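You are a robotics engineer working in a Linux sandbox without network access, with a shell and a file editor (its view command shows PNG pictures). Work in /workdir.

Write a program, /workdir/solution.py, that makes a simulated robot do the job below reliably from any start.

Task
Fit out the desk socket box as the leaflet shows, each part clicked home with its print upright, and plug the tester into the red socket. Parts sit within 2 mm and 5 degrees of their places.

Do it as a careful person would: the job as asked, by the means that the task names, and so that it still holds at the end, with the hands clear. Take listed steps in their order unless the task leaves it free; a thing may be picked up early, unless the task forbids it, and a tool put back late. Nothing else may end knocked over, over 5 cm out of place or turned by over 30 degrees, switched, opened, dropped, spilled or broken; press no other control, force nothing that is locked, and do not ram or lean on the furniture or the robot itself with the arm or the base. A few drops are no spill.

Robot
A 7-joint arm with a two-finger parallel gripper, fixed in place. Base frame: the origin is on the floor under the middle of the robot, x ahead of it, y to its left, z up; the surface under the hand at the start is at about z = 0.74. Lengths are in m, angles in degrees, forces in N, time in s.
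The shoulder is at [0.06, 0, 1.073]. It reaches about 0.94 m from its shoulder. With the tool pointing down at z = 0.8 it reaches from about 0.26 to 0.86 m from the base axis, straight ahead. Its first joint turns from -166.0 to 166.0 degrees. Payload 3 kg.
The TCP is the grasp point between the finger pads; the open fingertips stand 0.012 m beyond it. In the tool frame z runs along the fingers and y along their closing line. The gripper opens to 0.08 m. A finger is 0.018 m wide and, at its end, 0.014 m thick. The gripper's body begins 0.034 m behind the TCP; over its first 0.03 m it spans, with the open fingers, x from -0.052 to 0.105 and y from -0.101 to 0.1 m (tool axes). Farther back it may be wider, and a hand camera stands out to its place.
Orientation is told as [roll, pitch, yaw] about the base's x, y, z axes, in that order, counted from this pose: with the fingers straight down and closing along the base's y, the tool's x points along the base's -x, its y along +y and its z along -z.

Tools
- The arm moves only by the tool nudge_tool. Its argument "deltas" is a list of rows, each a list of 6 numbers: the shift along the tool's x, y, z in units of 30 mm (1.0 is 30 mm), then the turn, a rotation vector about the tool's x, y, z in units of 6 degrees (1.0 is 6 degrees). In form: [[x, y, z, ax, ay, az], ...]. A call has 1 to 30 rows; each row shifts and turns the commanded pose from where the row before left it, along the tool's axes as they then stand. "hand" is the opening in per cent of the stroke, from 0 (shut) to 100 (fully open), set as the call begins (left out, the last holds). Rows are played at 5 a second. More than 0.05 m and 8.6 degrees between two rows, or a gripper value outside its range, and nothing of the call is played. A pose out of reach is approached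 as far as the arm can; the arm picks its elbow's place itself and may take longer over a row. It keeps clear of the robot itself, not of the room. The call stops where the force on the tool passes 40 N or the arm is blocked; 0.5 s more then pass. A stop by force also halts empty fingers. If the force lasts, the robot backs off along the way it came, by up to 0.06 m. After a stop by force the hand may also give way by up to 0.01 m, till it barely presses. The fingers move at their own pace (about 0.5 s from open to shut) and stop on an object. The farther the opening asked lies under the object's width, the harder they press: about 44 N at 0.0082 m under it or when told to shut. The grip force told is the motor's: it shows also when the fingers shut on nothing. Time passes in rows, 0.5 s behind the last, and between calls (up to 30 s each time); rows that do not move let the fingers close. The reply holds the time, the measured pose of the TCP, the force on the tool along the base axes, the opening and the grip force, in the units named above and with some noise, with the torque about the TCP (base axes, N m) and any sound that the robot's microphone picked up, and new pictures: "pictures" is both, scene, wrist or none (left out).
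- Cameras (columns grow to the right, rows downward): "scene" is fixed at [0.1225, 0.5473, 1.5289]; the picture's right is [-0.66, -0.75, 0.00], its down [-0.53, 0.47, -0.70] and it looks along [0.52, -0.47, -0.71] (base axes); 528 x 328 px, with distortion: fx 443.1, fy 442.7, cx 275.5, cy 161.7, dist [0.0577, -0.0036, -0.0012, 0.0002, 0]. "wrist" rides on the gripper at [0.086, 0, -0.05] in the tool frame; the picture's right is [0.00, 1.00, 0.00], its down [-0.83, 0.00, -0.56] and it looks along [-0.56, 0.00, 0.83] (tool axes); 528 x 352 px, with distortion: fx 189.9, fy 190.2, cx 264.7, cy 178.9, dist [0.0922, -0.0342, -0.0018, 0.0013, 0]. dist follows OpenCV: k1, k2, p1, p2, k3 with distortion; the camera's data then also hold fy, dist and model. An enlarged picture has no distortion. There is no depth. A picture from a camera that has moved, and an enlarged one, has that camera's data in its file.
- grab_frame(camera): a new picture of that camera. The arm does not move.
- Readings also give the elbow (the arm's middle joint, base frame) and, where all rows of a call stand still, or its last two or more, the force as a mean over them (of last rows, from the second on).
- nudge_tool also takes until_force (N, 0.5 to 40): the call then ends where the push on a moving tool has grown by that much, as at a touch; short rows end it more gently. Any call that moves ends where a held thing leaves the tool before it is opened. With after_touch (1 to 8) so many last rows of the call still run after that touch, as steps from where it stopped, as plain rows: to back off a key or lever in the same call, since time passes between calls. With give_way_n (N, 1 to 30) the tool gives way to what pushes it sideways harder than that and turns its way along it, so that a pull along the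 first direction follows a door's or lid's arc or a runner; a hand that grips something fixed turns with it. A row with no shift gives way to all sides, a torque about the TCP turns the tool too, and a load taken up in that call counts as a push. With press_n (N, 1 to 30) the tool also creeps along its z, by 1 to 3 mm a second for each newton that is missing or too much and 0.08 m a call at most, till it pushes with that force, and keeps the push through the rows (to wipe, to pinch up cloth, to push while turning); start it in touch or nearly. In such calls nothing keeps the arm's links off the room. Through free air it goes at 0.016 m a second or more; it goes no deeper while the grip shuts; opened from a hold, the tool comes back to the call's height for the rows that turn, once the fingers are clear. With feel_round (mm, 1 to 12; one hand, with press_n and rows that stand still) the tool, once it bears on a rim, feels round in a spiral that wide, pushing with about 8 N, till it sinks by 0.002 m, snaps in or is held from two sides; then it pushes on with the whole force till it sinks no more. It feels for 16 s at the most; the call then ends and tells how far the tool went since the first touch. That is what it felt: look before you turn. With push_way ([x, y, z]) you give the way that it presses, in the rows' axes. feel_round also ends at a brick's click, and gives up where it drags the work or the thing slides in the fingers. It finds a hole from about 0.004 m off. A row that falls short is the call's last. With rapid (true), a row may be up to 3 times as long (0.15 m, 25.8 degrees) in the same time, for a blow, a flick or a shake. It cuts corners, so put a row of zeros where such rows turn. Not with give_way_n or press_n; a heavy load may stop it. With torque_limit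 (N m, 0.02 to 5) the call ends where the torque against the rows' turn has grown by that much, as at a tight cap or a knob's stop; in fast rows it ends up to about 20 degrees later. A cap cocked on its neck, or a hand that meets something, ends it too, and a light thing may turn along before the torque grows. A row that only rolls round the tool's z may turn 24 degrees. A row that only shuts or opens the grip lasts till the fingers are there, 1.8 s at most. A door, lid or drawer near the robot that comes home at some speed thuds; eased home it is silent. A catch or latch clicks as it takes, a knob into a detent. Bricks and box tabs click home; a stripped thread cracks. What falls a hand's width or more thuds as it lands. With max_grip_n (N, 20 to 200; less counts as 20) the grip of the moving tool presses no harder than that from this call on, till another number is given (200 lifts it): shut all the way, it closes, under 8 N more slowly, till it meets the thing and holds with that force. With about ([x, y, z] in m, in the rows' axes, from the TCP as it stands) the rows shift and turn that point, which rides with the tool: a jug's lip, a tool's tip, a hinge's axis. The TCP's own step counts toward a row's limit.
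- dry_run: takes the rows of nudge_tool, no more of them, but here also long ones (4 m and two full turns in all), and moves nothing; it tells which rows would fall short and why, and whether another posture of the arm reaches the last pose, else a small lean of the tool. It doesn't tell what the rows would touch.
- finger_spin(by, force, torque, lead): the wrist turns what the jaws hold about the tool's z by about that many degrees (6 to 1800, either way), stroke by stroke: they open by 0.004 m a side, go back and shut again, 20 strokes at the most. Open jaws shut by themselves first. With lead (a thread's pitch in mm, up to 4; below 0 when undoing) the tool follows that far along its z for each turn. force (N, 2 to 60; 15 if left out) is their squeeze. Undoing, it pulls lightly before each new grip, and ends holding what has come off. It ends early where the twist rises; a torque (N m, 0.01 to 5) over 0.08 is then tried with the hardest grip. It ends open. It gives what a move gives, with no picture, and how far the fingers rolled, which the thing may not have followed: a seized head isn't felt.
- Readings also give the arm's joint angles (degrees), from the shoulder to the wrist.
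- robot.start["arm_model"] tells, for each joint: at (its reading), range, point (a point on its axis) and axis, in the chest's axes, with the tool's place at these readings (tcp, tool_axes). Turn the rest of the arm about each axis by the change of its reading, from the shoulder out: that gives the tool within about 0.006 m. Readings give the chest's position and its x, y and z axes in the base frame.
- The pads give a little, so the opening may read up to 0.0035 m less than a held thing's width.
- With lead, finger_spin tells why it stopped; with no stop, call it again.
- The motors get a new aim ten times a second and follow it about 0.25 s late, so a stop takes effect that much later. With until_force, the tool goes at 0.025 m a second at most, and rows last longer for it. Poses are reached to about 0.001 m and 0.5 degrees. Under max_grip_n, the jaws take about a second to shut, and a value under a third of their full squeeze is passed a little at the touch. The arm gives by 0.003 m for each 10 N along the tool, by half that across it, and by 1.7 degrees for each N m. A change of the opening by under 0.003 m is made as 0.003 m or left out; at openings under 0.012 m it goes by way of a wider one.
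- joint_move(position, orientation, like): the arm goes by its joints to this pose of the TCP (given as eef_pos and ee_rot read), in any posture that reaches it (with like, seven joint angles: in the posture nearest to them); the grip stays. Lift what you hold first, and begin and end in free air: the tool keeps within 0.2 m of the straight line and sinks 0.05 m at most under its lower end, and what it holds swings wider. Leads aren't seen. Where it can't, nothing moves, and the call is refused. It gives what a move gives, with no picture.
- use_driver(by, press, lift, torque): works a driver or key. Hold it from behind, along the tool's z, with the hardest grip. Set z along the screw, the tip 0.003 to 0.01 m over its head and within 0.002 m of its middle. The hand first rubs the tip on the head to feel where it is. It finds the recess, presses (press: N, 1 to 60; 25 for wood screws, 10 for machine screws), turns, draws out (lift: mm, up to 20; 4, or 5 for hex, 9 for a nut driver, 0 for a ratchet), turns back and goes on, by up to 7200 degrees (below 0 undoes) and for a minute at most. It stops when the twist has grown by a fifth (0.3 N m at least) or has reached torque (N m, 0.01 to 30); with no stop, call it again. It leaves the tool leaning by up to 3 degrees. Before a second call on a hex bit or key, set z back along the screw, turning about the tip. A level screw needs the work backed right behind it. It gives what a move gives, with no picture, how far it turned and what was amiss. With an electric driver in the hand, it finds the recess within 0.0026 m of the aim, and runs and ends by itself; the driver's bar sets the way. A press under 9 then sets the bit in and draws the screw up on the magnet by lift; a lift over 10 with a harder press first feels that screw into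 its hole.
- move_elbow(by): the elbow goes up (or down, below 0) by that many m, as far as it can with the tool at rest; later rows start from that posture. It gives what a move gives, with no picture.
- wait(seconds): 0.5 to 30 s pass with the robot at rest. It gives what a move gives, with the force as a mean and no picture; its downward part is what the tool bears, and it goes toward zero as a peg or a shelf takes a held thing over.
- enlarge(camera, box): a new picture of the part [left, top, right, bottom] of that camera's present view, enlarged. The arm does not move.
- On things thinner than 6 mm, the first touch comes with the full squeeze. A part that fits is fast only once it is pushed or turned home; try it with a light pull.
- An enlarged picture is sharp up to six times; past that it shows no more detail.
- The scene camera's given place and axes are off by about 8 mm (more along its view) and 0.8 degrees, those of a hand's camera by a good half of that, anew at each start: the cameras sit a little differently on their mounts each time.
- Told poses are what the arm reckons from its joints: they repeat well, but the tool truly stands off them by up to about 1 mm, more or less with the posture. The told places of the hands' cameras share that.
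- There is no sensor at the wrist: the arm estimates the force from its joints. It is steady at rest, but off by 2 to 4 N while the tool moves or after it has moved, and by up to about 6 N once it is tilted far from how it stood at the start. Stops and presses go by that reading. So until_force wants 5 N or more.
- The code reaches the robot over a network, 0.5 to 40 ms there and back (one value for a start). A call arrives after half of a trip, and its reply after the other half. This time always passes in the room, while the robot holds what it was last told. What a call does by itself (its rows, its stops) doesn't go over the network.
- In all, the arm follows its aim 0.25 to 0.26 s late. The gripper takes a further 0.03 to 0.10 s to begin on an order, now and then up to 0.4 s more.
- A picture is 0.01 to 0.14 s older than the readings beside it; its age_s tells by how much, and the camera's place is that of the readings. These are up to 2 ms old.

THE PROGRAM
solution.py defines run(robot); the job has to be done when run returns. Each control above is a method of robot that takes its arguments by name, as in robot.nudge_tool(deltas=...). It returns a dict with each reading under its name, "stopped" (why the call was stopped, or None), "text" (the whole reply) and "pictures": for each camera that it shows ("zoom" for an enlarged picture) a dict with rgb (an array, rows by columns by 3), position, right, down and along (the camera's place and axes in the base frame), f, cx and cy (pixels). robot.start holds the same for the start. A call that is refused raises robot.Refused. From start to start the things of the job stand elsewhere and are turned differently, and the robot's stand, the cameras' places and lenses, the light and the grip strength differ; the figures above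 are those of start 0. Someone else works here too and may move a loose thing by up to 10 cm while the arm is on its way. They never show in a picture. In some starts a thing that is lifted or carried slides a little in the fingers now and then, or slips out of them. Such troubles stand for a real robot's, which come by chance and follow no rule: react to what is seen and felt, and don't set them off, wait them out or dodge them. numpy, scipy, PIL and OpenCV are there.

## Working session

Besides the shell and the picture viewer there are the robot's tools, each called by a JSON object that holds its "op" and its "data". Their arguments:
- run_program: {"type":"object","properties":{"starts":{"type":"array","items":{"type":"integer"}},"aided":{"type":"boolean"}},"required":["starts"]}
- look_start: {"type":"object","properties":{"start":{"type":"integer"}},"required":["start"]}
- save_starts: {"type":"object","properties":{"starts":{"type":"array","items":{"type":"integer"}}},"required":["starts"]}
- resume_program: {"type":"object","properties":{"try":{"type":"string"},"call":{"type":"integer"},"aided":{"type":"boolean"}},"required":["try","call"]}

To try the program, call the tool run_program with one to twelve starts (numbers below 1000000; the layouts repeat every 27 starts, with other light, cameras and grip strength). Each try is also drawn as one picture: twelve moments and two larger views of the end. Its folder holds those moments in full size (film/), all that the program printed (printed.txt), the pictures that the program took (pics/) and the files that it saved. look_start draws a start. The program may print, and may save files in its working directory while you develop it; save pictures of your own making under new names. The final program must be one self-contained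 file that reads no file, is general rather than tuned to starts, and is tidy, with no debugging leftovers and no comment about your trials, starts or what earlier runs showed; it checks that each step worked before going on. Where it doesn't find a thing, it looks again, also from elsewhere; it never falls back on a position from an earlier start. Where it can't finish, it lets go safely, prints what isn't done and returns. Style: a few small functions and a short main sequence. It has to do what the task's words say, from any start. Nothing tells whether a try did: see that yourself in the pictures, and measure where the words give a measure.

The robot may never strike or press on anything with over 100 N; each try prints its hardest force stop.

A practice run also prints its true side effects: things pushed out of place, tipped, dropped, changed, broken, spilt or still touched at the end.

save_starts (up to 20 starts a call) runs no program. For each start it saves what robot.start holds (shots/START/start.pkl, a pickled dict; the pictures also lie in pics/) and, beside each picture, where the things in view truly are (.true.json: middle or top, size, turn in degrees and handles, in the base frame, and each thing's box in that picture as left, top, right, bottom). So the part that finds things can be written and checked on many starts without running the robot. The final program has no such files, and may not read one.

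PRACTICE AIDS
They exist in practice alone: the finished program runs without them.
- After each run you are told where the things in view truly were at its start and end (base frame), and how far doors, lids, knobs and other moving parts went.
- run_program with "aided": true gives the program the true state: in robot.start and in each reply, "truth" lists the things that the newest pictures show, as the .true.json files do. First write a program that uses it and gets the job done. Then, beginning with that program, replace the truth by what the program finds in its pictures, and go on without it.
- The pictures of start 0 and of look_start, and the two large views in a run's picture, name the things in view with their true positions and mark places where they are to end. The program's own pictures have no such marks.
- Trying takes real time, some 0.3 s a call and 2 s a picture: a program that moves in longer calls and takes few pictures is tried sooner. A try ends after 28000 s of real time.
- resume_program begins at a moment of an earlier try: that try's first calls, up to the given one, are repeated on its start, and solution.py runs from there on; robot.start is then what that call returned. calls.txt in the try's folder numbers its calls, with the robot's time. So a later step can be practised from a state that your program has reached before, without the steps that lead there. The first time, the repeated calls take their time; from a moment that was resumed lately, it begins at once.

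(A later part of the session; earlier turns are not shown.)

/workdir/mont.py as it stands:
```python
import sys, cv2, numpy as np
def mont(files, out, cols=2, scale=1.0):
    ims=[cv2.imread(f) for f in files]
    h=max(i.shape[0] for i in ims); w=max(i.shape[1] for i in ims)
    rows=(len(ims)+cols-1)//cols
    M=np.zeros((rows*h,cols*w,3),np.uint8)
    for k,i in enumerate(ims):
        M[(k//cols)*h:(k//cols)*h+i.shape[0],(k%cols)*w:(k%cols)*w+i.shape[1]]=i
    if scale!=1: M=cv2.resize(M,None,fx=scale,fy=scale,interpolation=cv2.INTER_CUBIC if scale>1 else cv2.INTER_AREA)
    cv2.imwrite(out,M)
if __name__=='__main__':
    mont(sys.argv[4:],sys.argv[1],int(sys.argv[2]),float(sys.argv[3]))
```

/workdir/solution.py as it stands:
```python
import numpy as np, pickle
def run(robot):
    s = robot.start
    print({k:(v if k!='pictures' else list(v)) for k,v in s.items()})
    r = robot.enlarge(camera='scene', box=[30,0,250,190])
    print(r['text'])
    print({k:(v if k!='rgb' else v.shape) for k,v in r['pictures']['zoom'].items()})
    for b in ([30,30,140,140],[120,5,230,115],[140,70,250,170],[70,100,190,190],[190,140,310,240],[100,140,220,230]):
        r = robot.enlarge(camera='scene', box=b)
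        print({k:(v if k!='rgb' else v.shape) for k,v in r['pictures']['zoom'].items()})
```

View /workdir/tmp/a.png

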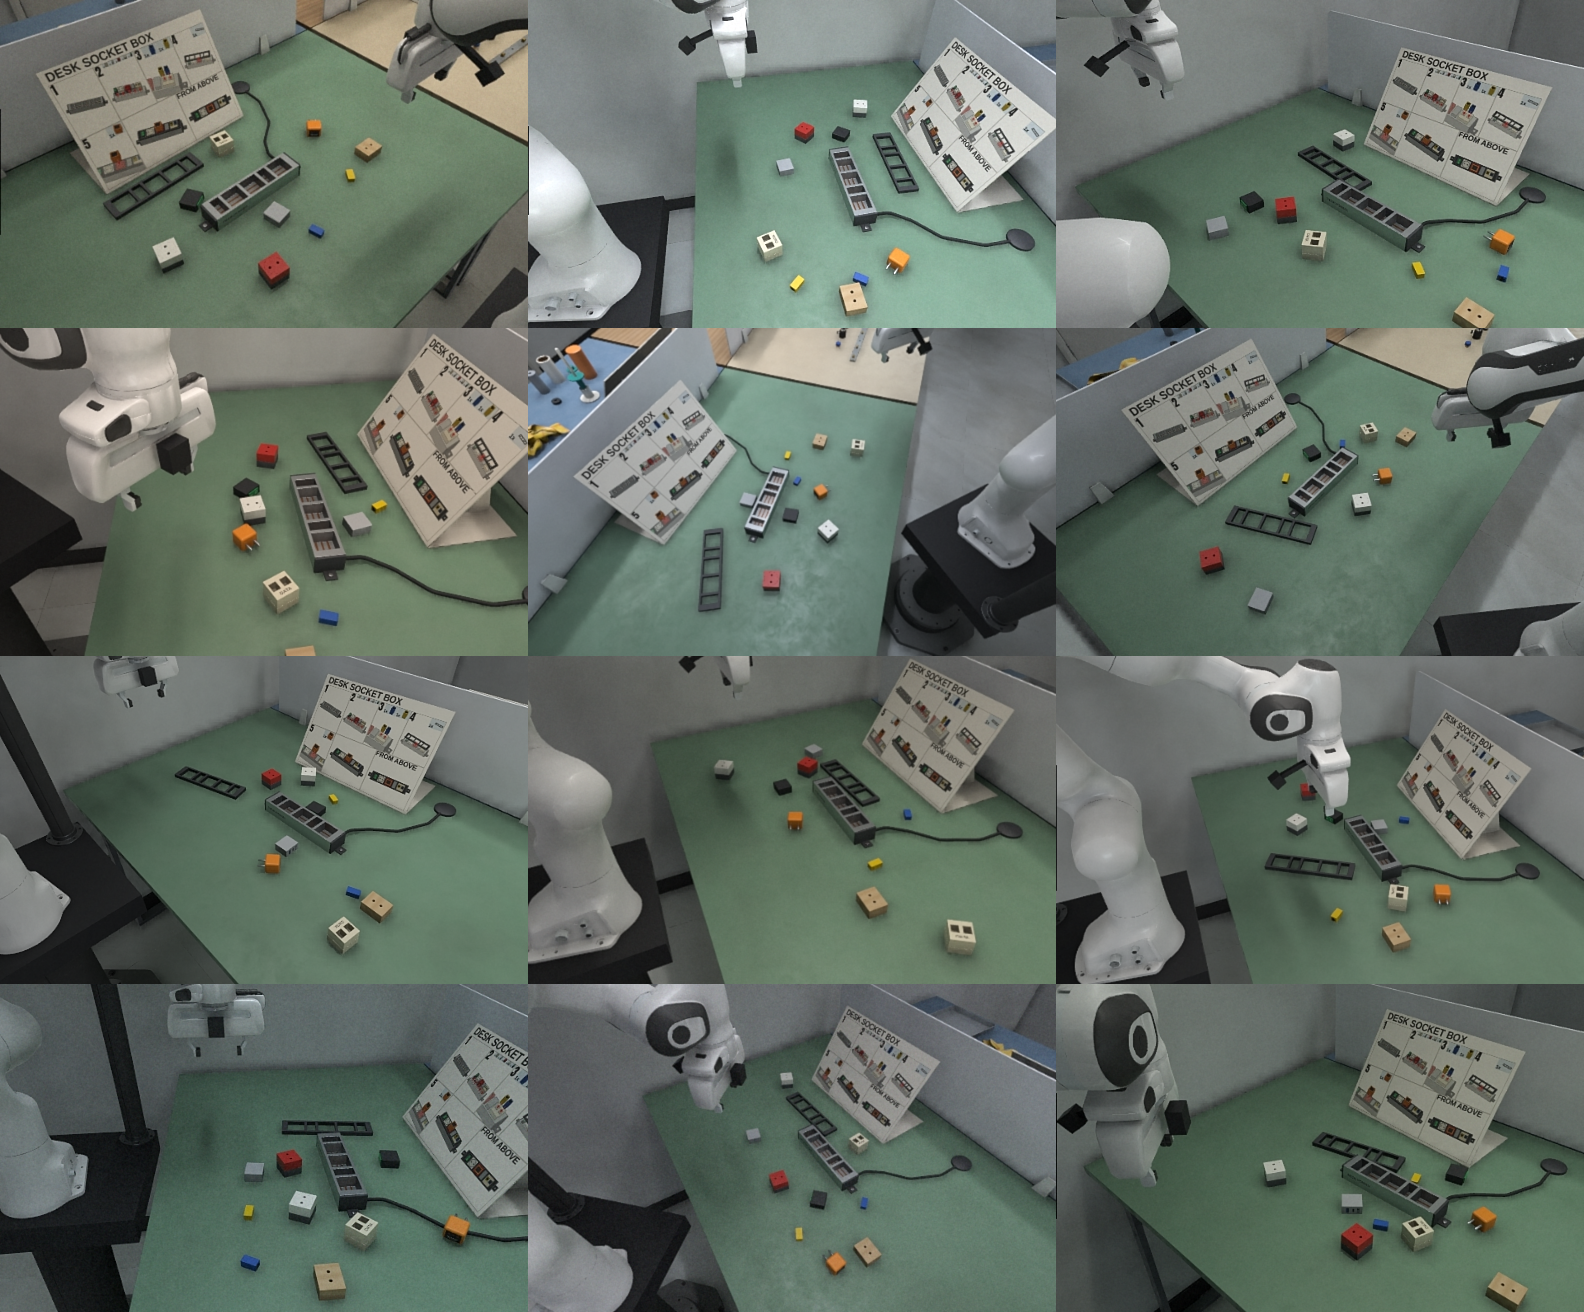

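View /workdir/tmp/b.png

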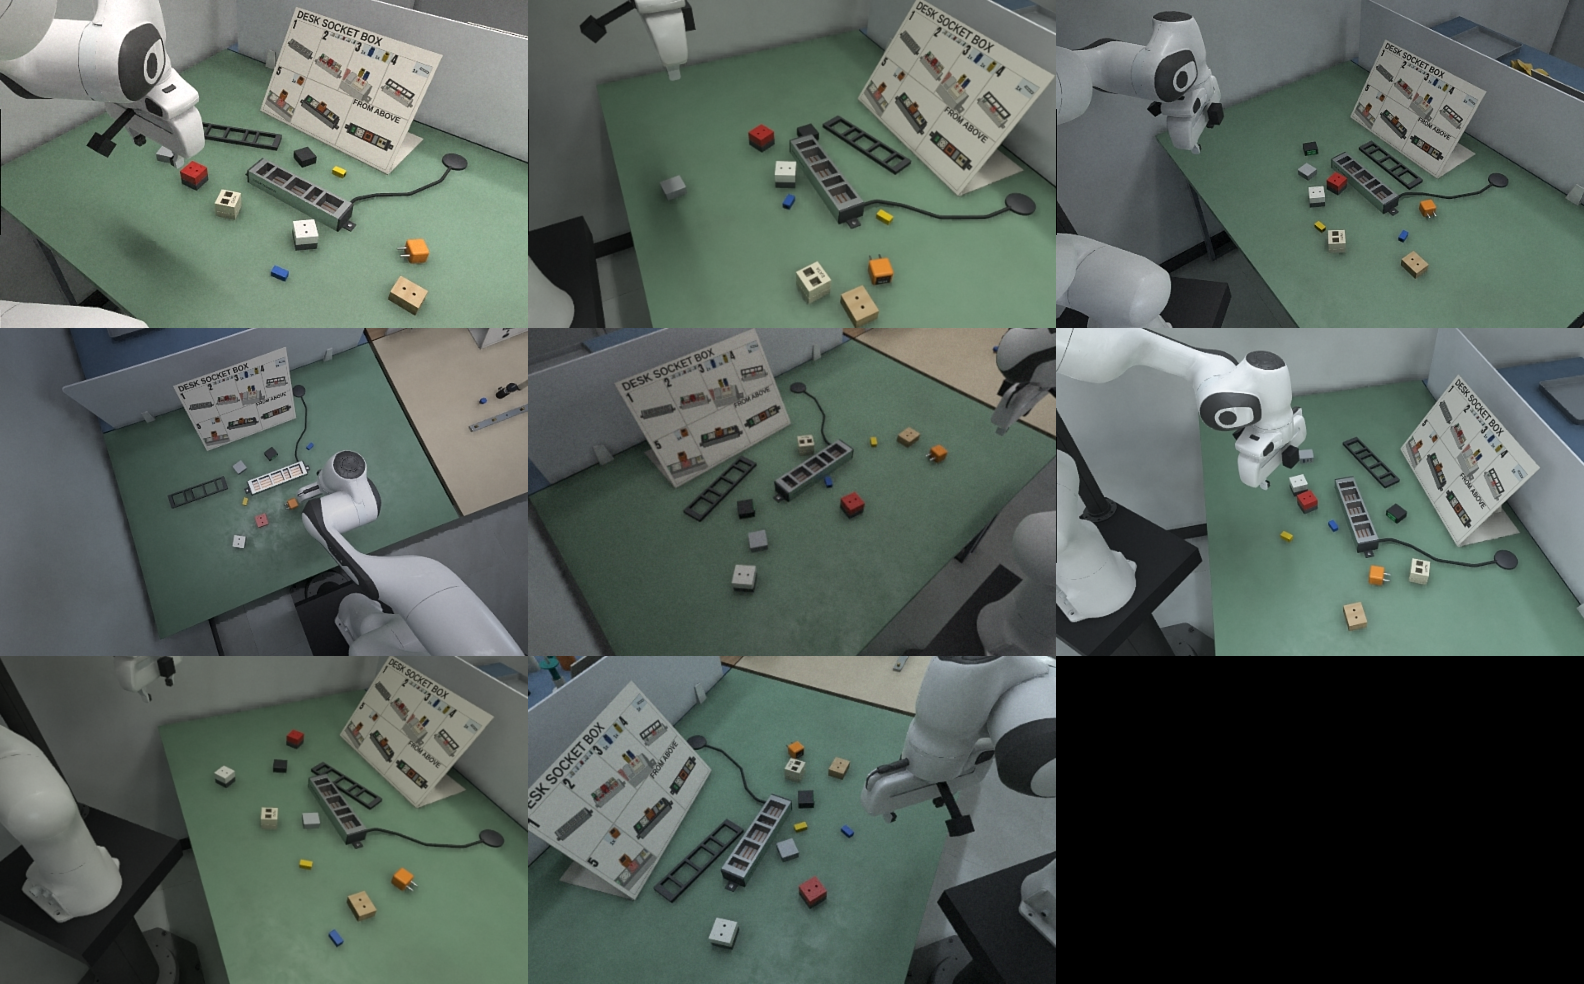

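```bash
cd /workdir; mkdir -p src; cat > src/base0.py <<'EOF'
import numpy as np, pickle, cv2, time
from scipy.spatial.transform import Rotation as Rot
R0 = np.diag([-1., 1, -1])
def rpy2R(rpy): return Rot.from_euler('xyz', rpy, degrees=True).as_matrix() @ R0
def R2rpy(R): return Rot.from_matrix(R @ R0).as_euler('xyz', degrees=True)
def Rz(a): return Rot.from_euler('z', a, degrees=True).as_matrix()
def Ry(a): return Rot.from_euler('y', a, degrees=True).as_matrix()
def Rx(a): return Rot.from_euler('x', a, degrees=True).as_matrix()
def hand(yaw, tilt=0): return Rz(yaw) @ Ry(tilt) @ R0
class Arm:
    def __init__(s, robot):
        s.robot = robot; s.take(robot.start); s.log=[]
    def take(s, r):
        s.r = r; s.p = np.array(r['eef_pos']); s.R = rpy2R(r['ee_rot']); return r
    def rows(s, p, R, step=0.04, astep=8.0):
        d = np.array(p) - s.p; w = Rot.from_matrix(s.R.T @ R).as_rotvec()
        n = int(max(1, np.ceil(np.linalg.norm(d) / step), np.ceil(np.degrees(np.linalg.norm(w)) / astep)))
        rows = []
        for i in range(n):
            Ri = s.R @ Rot.from_rotvec(w * i / n).as_matrix()
            rows.append([float(v) for v in np.r_[Ri.T @ d / n / 0.03, np.degrees(w) / n / 6]])
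        return rows
    def go(s, p, R=None, step=0.04, astep=8.0, **kw):
        R = s.R if R is None else R
        rows = s.rows(p, R, step, astep)
        for i in range(0, len(rows), 30):
            r = s.take(s.robot.nudge_tool(deltas=rows[i:i + 30], **kw))
            if r['stopped']: print('STOP', r['stopped']); break
        print('go err', np.round((s.p - p) * 1000, 2), np.round(np.degrees(Rot.from_matrix(R @ s.R.T).as_rotvec()), 2), 't', r['time_s'], 'q', r['joint angles'], 'F', r['force'])
        return r
    def jump(s, p, R, **kw):
        r = s.take(s.robot.joint_move(position=[float(v) for v in p], orientation=[float(v) for v in R2rpy(R)], **kw))
        print('jump err', np.round((s.p - p) * 1000, 2), np.round(np.degrees(Rot.from_matrix(R @ s.R.T).as_rotvec()), 2), 't', r['time_s'], 'q', r['joint angles'], 'F', r['force'])
        return r
    def cam(s):
        R = s.R @ np.array([[0, 1, 0], [-.8272, 0, -.562], [-.562, 0, .8272]]).T
        return s.p + s.R @ [0.086, 0, -0.05], R
    def zoom(s, P, rad, tag=''):
        c, R = s.cam(); v = R.T @ (np.array(P) - c)
        u = 264.7 + 190 * v[0] / v[2]; w = 178.9 + 190 * v[1] / v[2]; h = 190 * rad / v[2]
        box = [int(max(0, u - 1.5 * h)), int(max(0, w - h)), int(min(528, u + 1.5 * h)), int(min(352, w + h))]
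        r = s.robot.enlarge(camera='wrist', box=box)
        s.log.append(dict(tag=tag, pic=r['pictures']['zoom'], p=s.p, R=s.R, q=s.r['joint angles']))
        return r
    def look(s, P, yaw, tilt, dist):
        R = hand(yaw, tilt); along = R @ np.array([-.562, 0, .8272])
        return np.array(P) - along * dist - R @ [0.086, 0, -0.05], R
EOF
cat src/base0.py > solution.py; cat >> solution.py <<'EOF'
def run(robot):
    A = Arm(robot)
    T = {t['name']: t for t in robot.start['truth']}
    for name in ['red socket module','blue network jack','charger module','white socket module','yellow network jack','socket tester','switch module','data module']:
        t = T[name]; c = np.array(t['centre'])
        if t['tilt'] == 0:
            p, R = A.look(c + [0,0,0.021], 15, 30, 0.15)
            A.go(p, R); A.zoom(c + [0,0,0.015], 0.04, name)
        else:
            for yaw in (-90, 15, 100):
                p, R = A.look(c, yaw, 0, 0.17)
                A.go(p, R); A.zoom(c, 0.035 if 'jack' not in name else 0.02, name)
    for k in range(3):
        P = np.array([0.68,0.15,0.78]); p, R = A.look(P, 15, 30, 0.2)
    A.go(p, R); r = robot.grab_frame(camera='wrist'); print(r['text']); print(r.keys())
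    A.zoom(P, 0.1, 'box')
    P = np.array([0.844, 0.3, 0.746]); p, R = A.look(P, 5, 0, 0.2)
    A.go(p, R);A.zoom(P, 0.1, 'bezel')
    pickle.dump(A.log, open('log.pkl', 'wb'))
EOF
```

```text
(no output)
```

{"op": "run_program", "data": {"starts": [0], "aided": true}}

```text
start 0: the program ran to its end; ended at 62 s after 41 calls; force stops 0; side effects: none; picture: runs/003_start0/film.png
truly, at the start (base frame, m): white socket module middle [0.642, 0.388, 0.761], turned 168.0 degrees; red socket module middle [0.472, 0.25, 0.761], turned 83.0 degrees; switch module middle [0.74, 0.266, 0.751], turned 31.0 degrees; charger module middle [0.578, 0.148, 0.751], turned 102.0 degrees; data module middle [0.836, 0.106, 0.761], turned -99.0 degrees; yellow network jack middle [0.548, -0.067, 0.747], turned 144.0 degrees; blue network jack middle [0.488, 0.111, 0.747], turned -164.0 degrees; socket box bezel middle [0.844, 0.3, 0.746], turned 92.0 degrees; socket tester middle [0.731, -0.123, 0.757], turned -131.0 degrees
truly, at the end (base frame, m): white socket module middle [0.642, 0.388, 0.761], turned 168.0 degrees; red socket module middle [0.472, 0.25, 0.761], turned 83.0 degrees; switch module middle [0.74, 0.266, 0.751], turned 31.0 degrees; charger module middle [0.578, 0.148, 0.751], turned 102.0 degrees; data module middle [0.836, 0.106, 0.761], turned -99.0 degrees; yellow network jack middle [0.548, -0.067, 0.747], turned 144.0 degrees; blue network jack middle [0.488, 0.111, 0.747], turned -164.0 degrees; socket box bezel middle [0.844, 0.3, 0.746], turned 92.0 degrees; socket tester middle [0.731, -0.123, 0.757], turned -131.0 degrees; leaflet middle [0.994, 0.194, 0.873], turned -89.0 degrees
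 -0.1   0.2 ] t 2.7 q [12.1, 31.4, 17.1, 109.1, -1.8, 70.0, 15.3] F [1.5, -0.2, -0.9]
go err [1.1  0.26 1.08] [0.  0.5 0.2] t 6.0 q [19.5, 9.9, -3.5, 148.1, 1.3, 21.6, 105.1] F [1.1, -1.2, -0.7]
go err [ 0.61 -0.23 -0.02] [ 0.16 -0.58 -0.5 ] t 9.3 q [4.0, 9.0, 9.7, 149.7, -4.1, 22.1, 1.9] F [-0.8, -3.1, -0.8]
go err [-0.66 -0.   -0.72] [-0.08 -0.12 -0.  ] t 12.1 q [-8.7, 10.5, 20.3, 148.5, -9.5, 22.0, -79.9] F [-0.2, -0.6, 0.2]
go err [-0.4   1.16 -1.02] [0.  0.5 0.1] t 17.8 q [-54.4, 62.5, 74.6, 123.3, -73.9, 63.0, -208.5] F [0.2, -2.2, -0.3]
go err [ 9.11 11.77  0.48] [2.000e-02 4.100e-01 1.026e+02] t 19.3 q [-57.8, 79.0, 82.5, 122.5, -85.0, 78.0, -208.9] F [-0.8, -1.7, -0.7]
go err [ 0.14 -0.4   0.28] [-0.07  0.39  0.5 ] t 24.2 q [-59.5, 72.3, 79.6, 123.5, -80.7, 71.7, -38.5] F [1.6, -3.7, 0.2]
go err [-15.   -35.87  -0.81] [ -3.88   2.12 -11.78] t 27.1 q [13.5, 82.9, 63.3, 30.3, -54.2, 108.4, 13.9] F [1.0, 1.3, 0.4]
go err [ 0.1  -0.44 -0.62] [-0.2  0.1  0.1] t 30.8 q [-72.0, 34.3, 60.8, 135.3, -51.7, 38.5, 118.7] F [-0.3, 0.0, -0.7]
go err [-0.29  0.17 -0.82] [-0.04 -0.22 -0.4 ] t 34.2 q [-82.5, 45.8, 70.1, 135.1, -64.4, 48.4, 19.0] F [-0.6, -1.0, 0.2]
go err [-0.06  0.1   0.18] [0.  0.  0.1] t 36.9 q [-85.3, 56.3, 74.4, 132.1, -71.9, 57.5, -63.2] F [0.9, 0.7, -1.1]
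go err [-34.     8.56  -2.02] [ 0.28  0.24 31.8 ] t 41.5 q [-69.7, 98.8, 93.7, 99.9, -98.4, 95.1, -208.8] F [-0.5, 0.5, -0.7]
go err [-24.59  20.07  -2.12] [8.000e-02 5.400e-01 1.363e+02] t 42.2 q [-69.8, 92.4, 89.2, 99.6, -92.9, 89.7, -208.8] F [-0.8, -0.7, 0.5]
go err [-1.06 -0.5  -0.12] [-0.23  0.16  0.1 ] t 46.3 q [-64.0, 79.6, 78.5, 89.7, -79.2, 78.6, -76.3] F [0.7, -0.3, 0.2]
go err [  0.1  -23.44   0.48] [ 0.01  0.1  10.  ] t 51.0 q [-25.5, 85.8, 82.2, 77.2, -84.2, 83.3, -208.9] F [2.3, -3.5, -1.4]
go err [  9.31 -11.93   0.08] [-9.000e-02  8.000e-02  1.152e+02] t 51.7 q [-25.6, 85.8, 82.2, 77.3, -84.2, 83.2, -208.7] F [2.2, -3.4, -1.3]
go err [ 0.44 -0.6  -0.22] [ 0.12 -0.08  0.3 ] t 56.2 q [-22.7, 77.9, 72.8, 76.3, -73.8, 76.7, -50.0] F [-0.3, 0.0, -2.0]
go err [-77.9   82.83   0.39] [-16.14  10.74 -48.46] t 58.1 q [4.4, 83.8, 59.4, 23.8, -62.9, 96.5, -40.5] F [1.5, -0.3, -1.5]
go err [ 0.63 -0.92 -0.17] [0.09 0.33 0.1 ] t 60.0 q [-10.9, 70.1, 56.3, 50.4, -45.2, 108.1, 15.5] F [1.8, 0.8, -2.7]
taken
dict_keys(['stopped', 'text', 'taken', 'truth', 'pictures'])
go err [-16.8  -18.7    3.86] [ 0.6  -4.06 -1.31] t 62.3 q [8.9, 80.4, 49.5, 25.6, -47.8, 86.6, 21.8] F [-0.9, -0.2, -0.6]
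```

```bash
cd /workdir; ls runs/003_start0 runs/003_start0/pics | tr '\n' ' '; python3 mont.py tmp/a.png 3 1 $(ls runs/003_start0/pics/*zoom.png | head -12); python3 mont.py tmp/b.png 3 1 $(ls runs/003_start0/pics/*zoom.png | tail -n +13)
```

```text
runs/003_start0: calls.txt film film.png log.pkl pics printed.txt solution.py  runs/003_start0/pics: 000_scene.json 000_scene.png 000_wrist.json 000_wrist.png 002_zoom.json 002_zoom.png 005_zoom.json 005_zoom.png 007_zoom.json 007_zoom.png 010_zoom.json 010_zoom.png 013_zoom.json 013_zoom.png 015_zoom.json 015_zoom.png 018_zoom.json 018_zoom.png 020_zoom.json 020_zoom.png 023_zoom.json 023_zoom.png 025_zoom.json 025_zoom.png 028_zoom.json 028_zoom.png 030_zoom.json 030_zoom.png 033_zoom.json 033_zoom.png 035_zoom.json 035_zoom.png 038_zoom.json 038_zoom.png 040_zoom.json 040_zoom.png 043_zoom.json 043_zoom.png 045_zoom.json 045_zoom.png 047_wrist.json 047_wrist.png 048_zoom.json 048_zoom.png 051_zoom.json 051_zoom.png 
```

View /workdir/tmp/a.png

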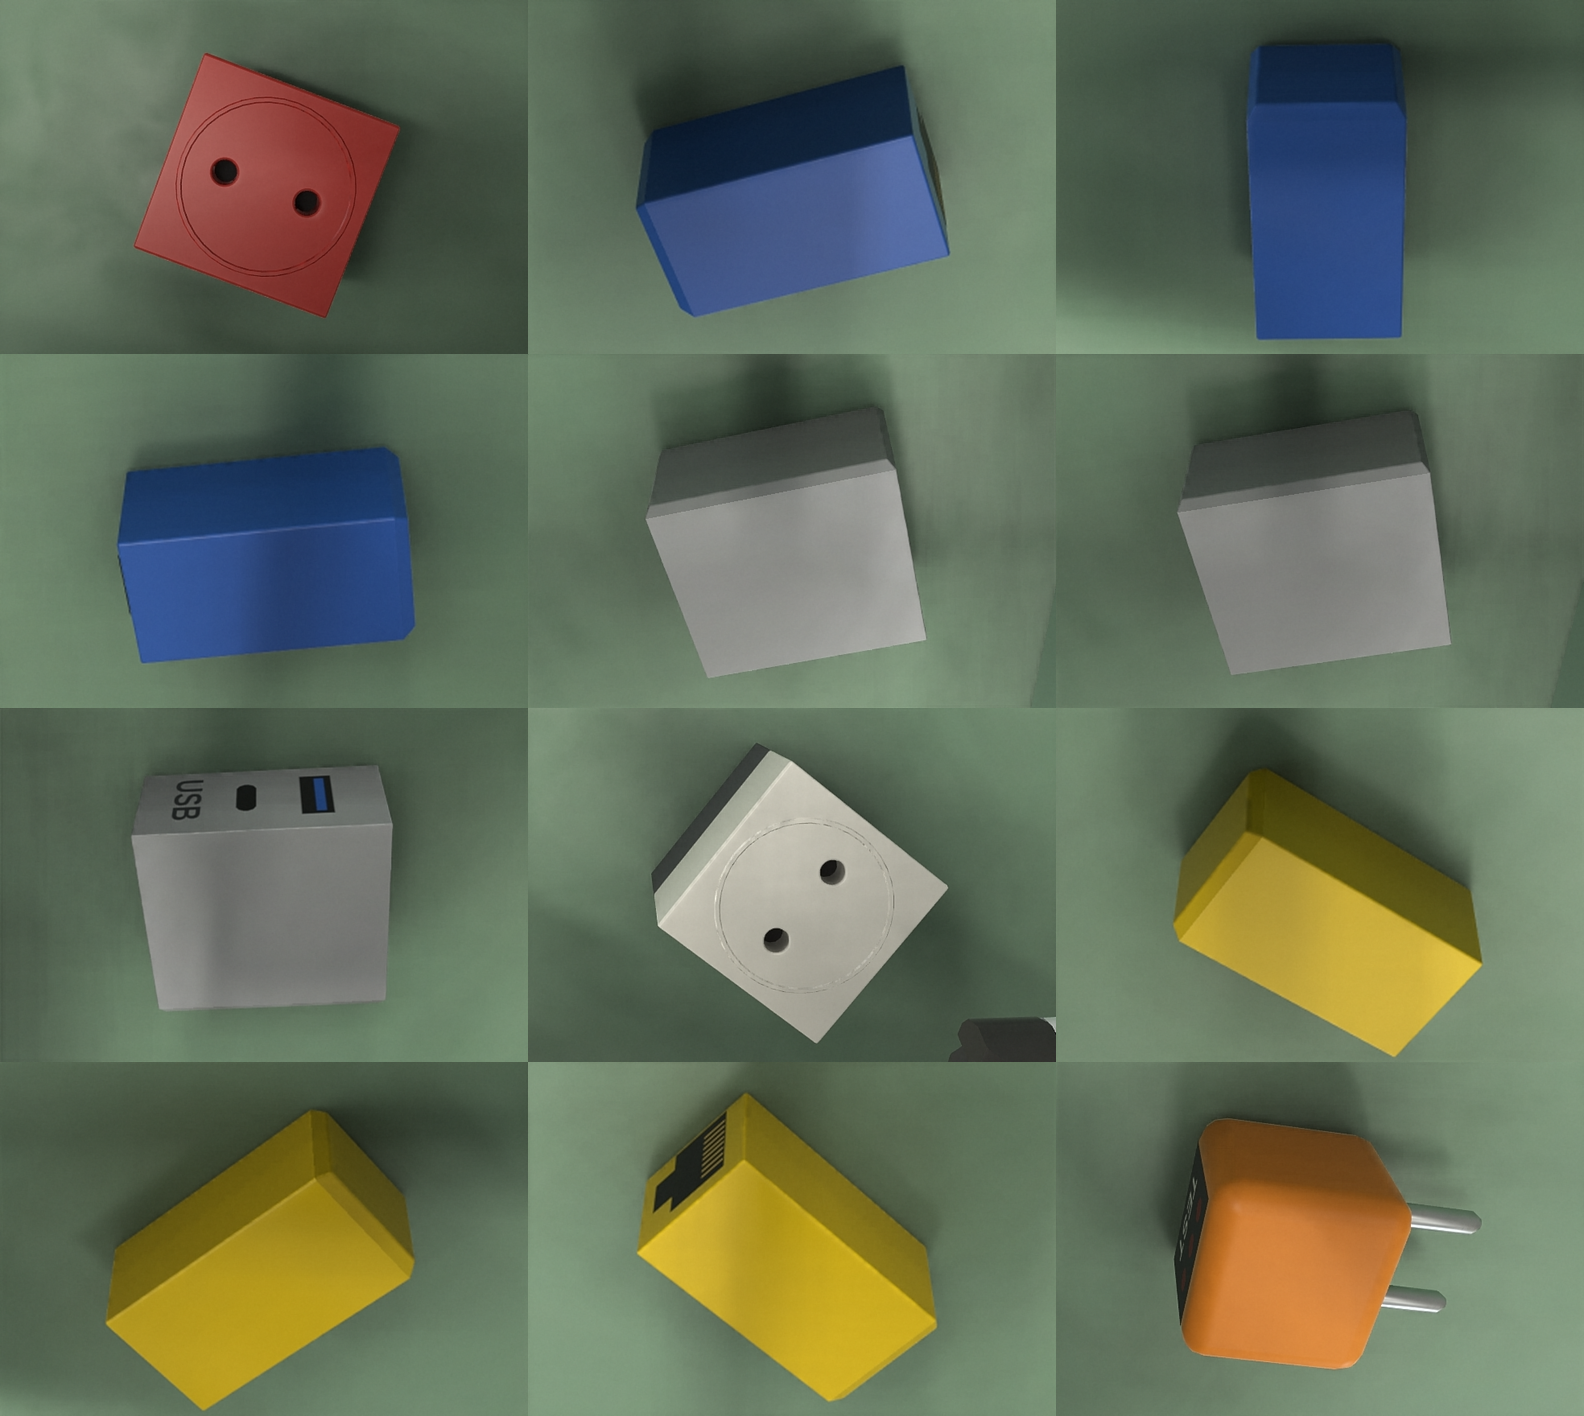

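View /workdir/tmp/b.png

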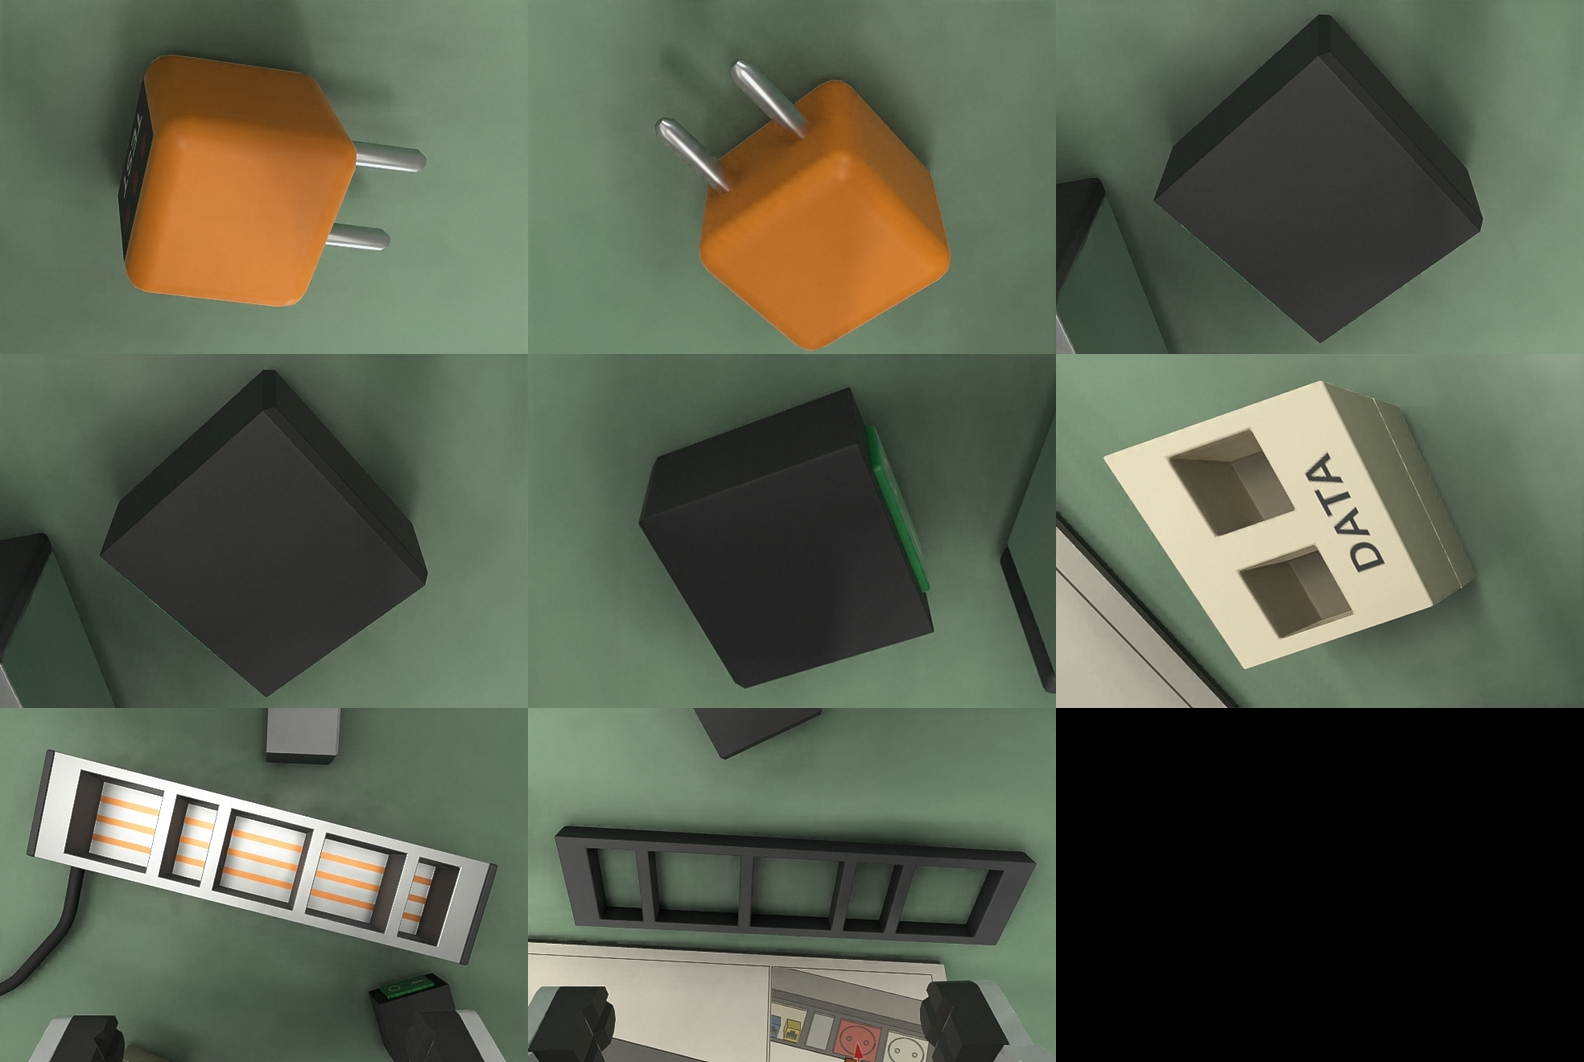

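{"op": "save_starts", "data": {"starts": [27,28,29,30,31,32,33,34,35,36,37,38,39,40,41,42,43,44,45,46]}}

```text
shots/27: start.pkl, pics/000_scene.true.json, pics/000_wrist.true.json
shots/28: start.pkl, pics/000_scene.true.json, pics/000_wrist.true.json
shots/29: start.pkl, pics/000_scene.true.json, pics/000_wrist.true.json
shots/30: start.pkl, pics/000_scene.true.json, pics/000_wrist.true.json
shots/31: start.pkl, pics/000_scene.true.json, pics/000_wrist.true.json
shots/32: start.pkl, pics/000_scene.true.json, pics/000_wrist.true.json
shots/33: start.pkl, pics/000_scene.true.json, pics/000_wrist.true.json
shots/34: start.pkl, pics/000_scene.true.json, pics/000_wrist.true.json
shots/35: start.pkl, pics/000_scene.true.json, pics/000_wrist.true.json
shots/36: start.pkl, pics/000_scene.true.json, pics/000_wrist.true.json
shots/37: start.pkl, pics/000_scene.true.json, pics/000_wrist.true.json
shots/38: start.pkl, pics/000_scene.true.json, pics/000_wrist.true.json
shots/39: start.pkl, pics/000_scene.true.json, pics/000_wrist.true.json
shots/40: start.pkl, pics/000_scene.true.json, pics/000_wrist.true.json
shots/41: start.pkl, pics/000_scene.true.json, pics/000_wrist.true.json
shots/42: start.pkl, pics/000_scene.true.json, pics/000_wrist.true.json
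shots/43: start.pkl, pics/000_scene.true.json, pics/000_wrist.true.json
shots/44: start.pkl, pics/000_scene.true.json, pics/000_wrist.true.json
shots/45: start.pkl, pics/000_scene.true.json, pics/000_wrist.true.json
shots/46: start.pkl, pics/000_scene.true.json, pics/000_wrist.true.json
```

```bash
cd /workdir; python3 - <<'EOF'
import json,pickle,numpy as np
np.set_printoptions(precision=3,suppress=True,linewidth=200)
for i in list(range(20))+[27,28,29]:
    s=pickle.load(open(f'shots/{i}/start.pkl','rb'))
    t=json.load(open(f'shots/{i}/pics/000_scene.true.json'))['things']+json.load(open(f'shots/{i}/pics/000_wrist.true.json'))['things']
    d={x['name']:x for x in t}
    sh=np.array(s['chest position'])+np.array(s['arm_model']['point'][0])
    far={n.split()[0]+n.split()[-1][:3]:round(float(np.hypot(*(np.array(x['centre'][:2])-sh[:2]))),3) for n,x in d.items()}
    w=s['pictures']['wrist']
    print(i,s['eef_pos'],s['ee_rot'],sh,round(w['f']),w['rgb'].shape[:2],{k:v for k,v in far.items() if v>0.78}, d.get('leaflet',{}).get('centre'), d.get('leaflet',{}).get('size'))
print(s['arm_model']); print({k:v for k,v in w.items() if k!='rgb'})
EOF
python3 mont.py tmp/a.png 3 1.0 $(for i in 0 1 3 4 6 9 10 14 15 27 28 33; do echo shots/$i/pics/000_wrist.png; done)
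```

```text
0 [0.4208, -0.0539, 1.0964] [0.0, 0.0, 0.0] [0.06  0.    1.073] 190 (352, 528) {'datamod': 0.783, 'socketbez': 0.839} None None
1 [0.3995, 0.2751, 1.062] [0.0, 0.0, 0.0] [ 0.06  -0.     1.073] 190 (352, 528) {'whitemod': 0.873, 'socketbez': 0.794} None None
2 [0.3921, 0.3996, 1.055] [0.0, 0.0, 0.0] [0.06  0.    1.073] 190 (352, 528) {'whitemod': 0.867} None None
3 [0.5001, 0.2043, 1.0104] [0.0, -0.1, 0.0] [0.06  0.    1.073] 190 (352, 528) {'chargermod': 0.808, 'yellowjac': 0.874, 'socketbez': 0.847} None None
4 [0.554, 0.0524, 1.0648] [0.0, -0.1, 0.1] [0.06  0.    1.073] 190 (352, 528) {'socketbez': 0.848} None None
5 [0.4738, 0.1043, 0.9988] [0.0, 0.0, 0.0] [0.06  0.    1.073] 190 (352, 528) {'redmod': 0.789, 'switchmod': 0.79} None None
6 [-0.1303, 0.4674, 1.055] [0.0, 0.0, 0.0] [0.06  0.    1.073] 190 (352, 528) {'whitemod': 0.836, 'yellowjac': 0.834} None None
7 [0.4518, 0.2736, 1.0671] [0.0, 0.0, 0.0] [0.06  0.    1.073] 190 (352, 528) {'chargermod': 0.788} None None
8 [0.4698, -0.026, 1.0456] [0.0, 0.0, 0.0] [ 0.06  -0.     1.073] 190 (352, 528) {'bluejac': 0.788} None None
9 [-0.0723, 0.4056, 1.0084] [0.0, 0.1, -0.2] [0.06  0.    1.073] 190 (352, 528) {'switchmod': 0.796, 'sockettes': 0.87} None None
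10 [0.271, 0.3992, 1.048] [0.0, 0.0, 0.0] [ 0.06  -0.     1.073] 190 (352, 528) {'whitemod': 0.876, 'datamod': 0.789, 'socketbez': 0.784} None None
11 [-0.0366, 0.4091, 1.0447] [0.1, 0.0, 0.0] [0.06  0.    1.073] 190 (352, 528) {'switchmod': 0.842, 'socketbez': 0.847} None None
12 [0.4023, 0.2176, 0.9955] [0.0, 0.0, 0.0] [0.06  0.    1.073] 190 (352, 528) {'socketbez': 0.781} None None
13 [0.3915, 0.156, 1.0872] [0.0, 0.0, 0.0] [ 0.06  -0.     1.073] 190 (352, 528) {} None None
14 [0.1075, 0.3803, 1.0848] [0.0, 0.0, 0.0] [0.06  0.    1.073] 190 (352, 528) {'switchmod': 0.781, 'socketbez': 0.866, 'sockettes': 0.799} None None
15 [0.5199, -0.011, 1.0032] [0.0, 0.0, -0.1] [0.06  0.    1.073] 190 (352, 528) {'socketbez': 0.796} None None
16 [0.321, -0.276, 0.9946] [0.1, 0.0, -0.1] [0.06  0.    1.073] 190 (352, 528) {} None None
17 [0.3614, 0.3454, 1.0266] [0.0, 0.0, 0.0] [0.06  0.    1.073] 190 (352, 528) {'switchmod': 0.793, 'datamod': 0.79, 'socketbez': 0.84} None None
18 [0.0275, 0.4166, 1.0531] [0.0, 0.0, 0.0] [0.06  0.    1.073] 190 (352, 528) {'redmod': 0.796} None None
19 [0.2063, 0.341, 1.0465] [0.0, 0.0, 0.0] [0.06  0.    1.073] 190 (352, 528) {'socketbez': 0.813} None None
27 [0.4235, 0.2064, 1.045] [0.0, 0.0, 0.0] [0.06  0.    1.073] 190 (352, 528) {'datamod': 0.783, 'socketbez': 0.84} None None
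28 [0.412, -0.1093, 1.0803] [0.0, 0.0, 0.0] [ 0.06  -0.     1.073] 190 (352, 528) {'whitemod': 0.873, 'socketbez': 0.794} None None
29 [0.3894, 0.1299, 1.0737] [0.0, 0.0, 0.0] [ 0.06  -0.     1.073] 190 (352, 528) {'whitemod': 0.868} None None
{'at': [25.14, -35.17, -3.35, 151.74, -2.19, 63.36, 23.4], 'range': [[-164.0, 164.0], [-99.0, 99.0], [-164.0, 164.0], [6.0, 174.0], [-164.0, 164.0], [-33.0, 179.0], [-209.0, 119.0]], 'point': [[0.06, 0.0, 0.0], [0.06, 0.0, 0.0], [-0.1048, -0.0773, 0.2583], [-0.0418, -0.0531, 0.3058], [0.3085, 0.0949, 0.2075], [0.3085, 0.0949, 0.2075], [0.3894, 0.1298, 0.1006]], 'axis': [[0.0, 0.0, 1.0], [-0.4248, 0.9053, 0.0], [-0.5214, -0.2446, 0.8175], [-0.3808, 0.924, 0.0336], [0.8208, 0.3546, -0.4478], [-0.3968, 0.9179, -0.0006], [0.0008, -0.0003, -1.0]], 'slides': [False, False, False, False, False, False, False], 'tcp': [0.3895, 0.1297, 0.0006], 'tool_axes': [[-1.0, 0.0003, -0.0008], [0.0003, 1.0, -0.0003], [0.0008, -0.0003, -1.0]]}
{'position': array([0.303, 0.129, 1.124]), 'right': array([-0.   ,  1.   , -0.001]), 'down': array([0.827, 0.001, 0.563]), 'along': array([ 0.563, -0.001, -0.827]), 'f': 189.9, 'cx': 264.7, 'cy': 178.9, 'fy': 190.2, 'dist': array([ 0.092, -0.034, -0.002,  0.001,  0.   ]), 'model': 'radial', 'age_s': 0.025}
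```

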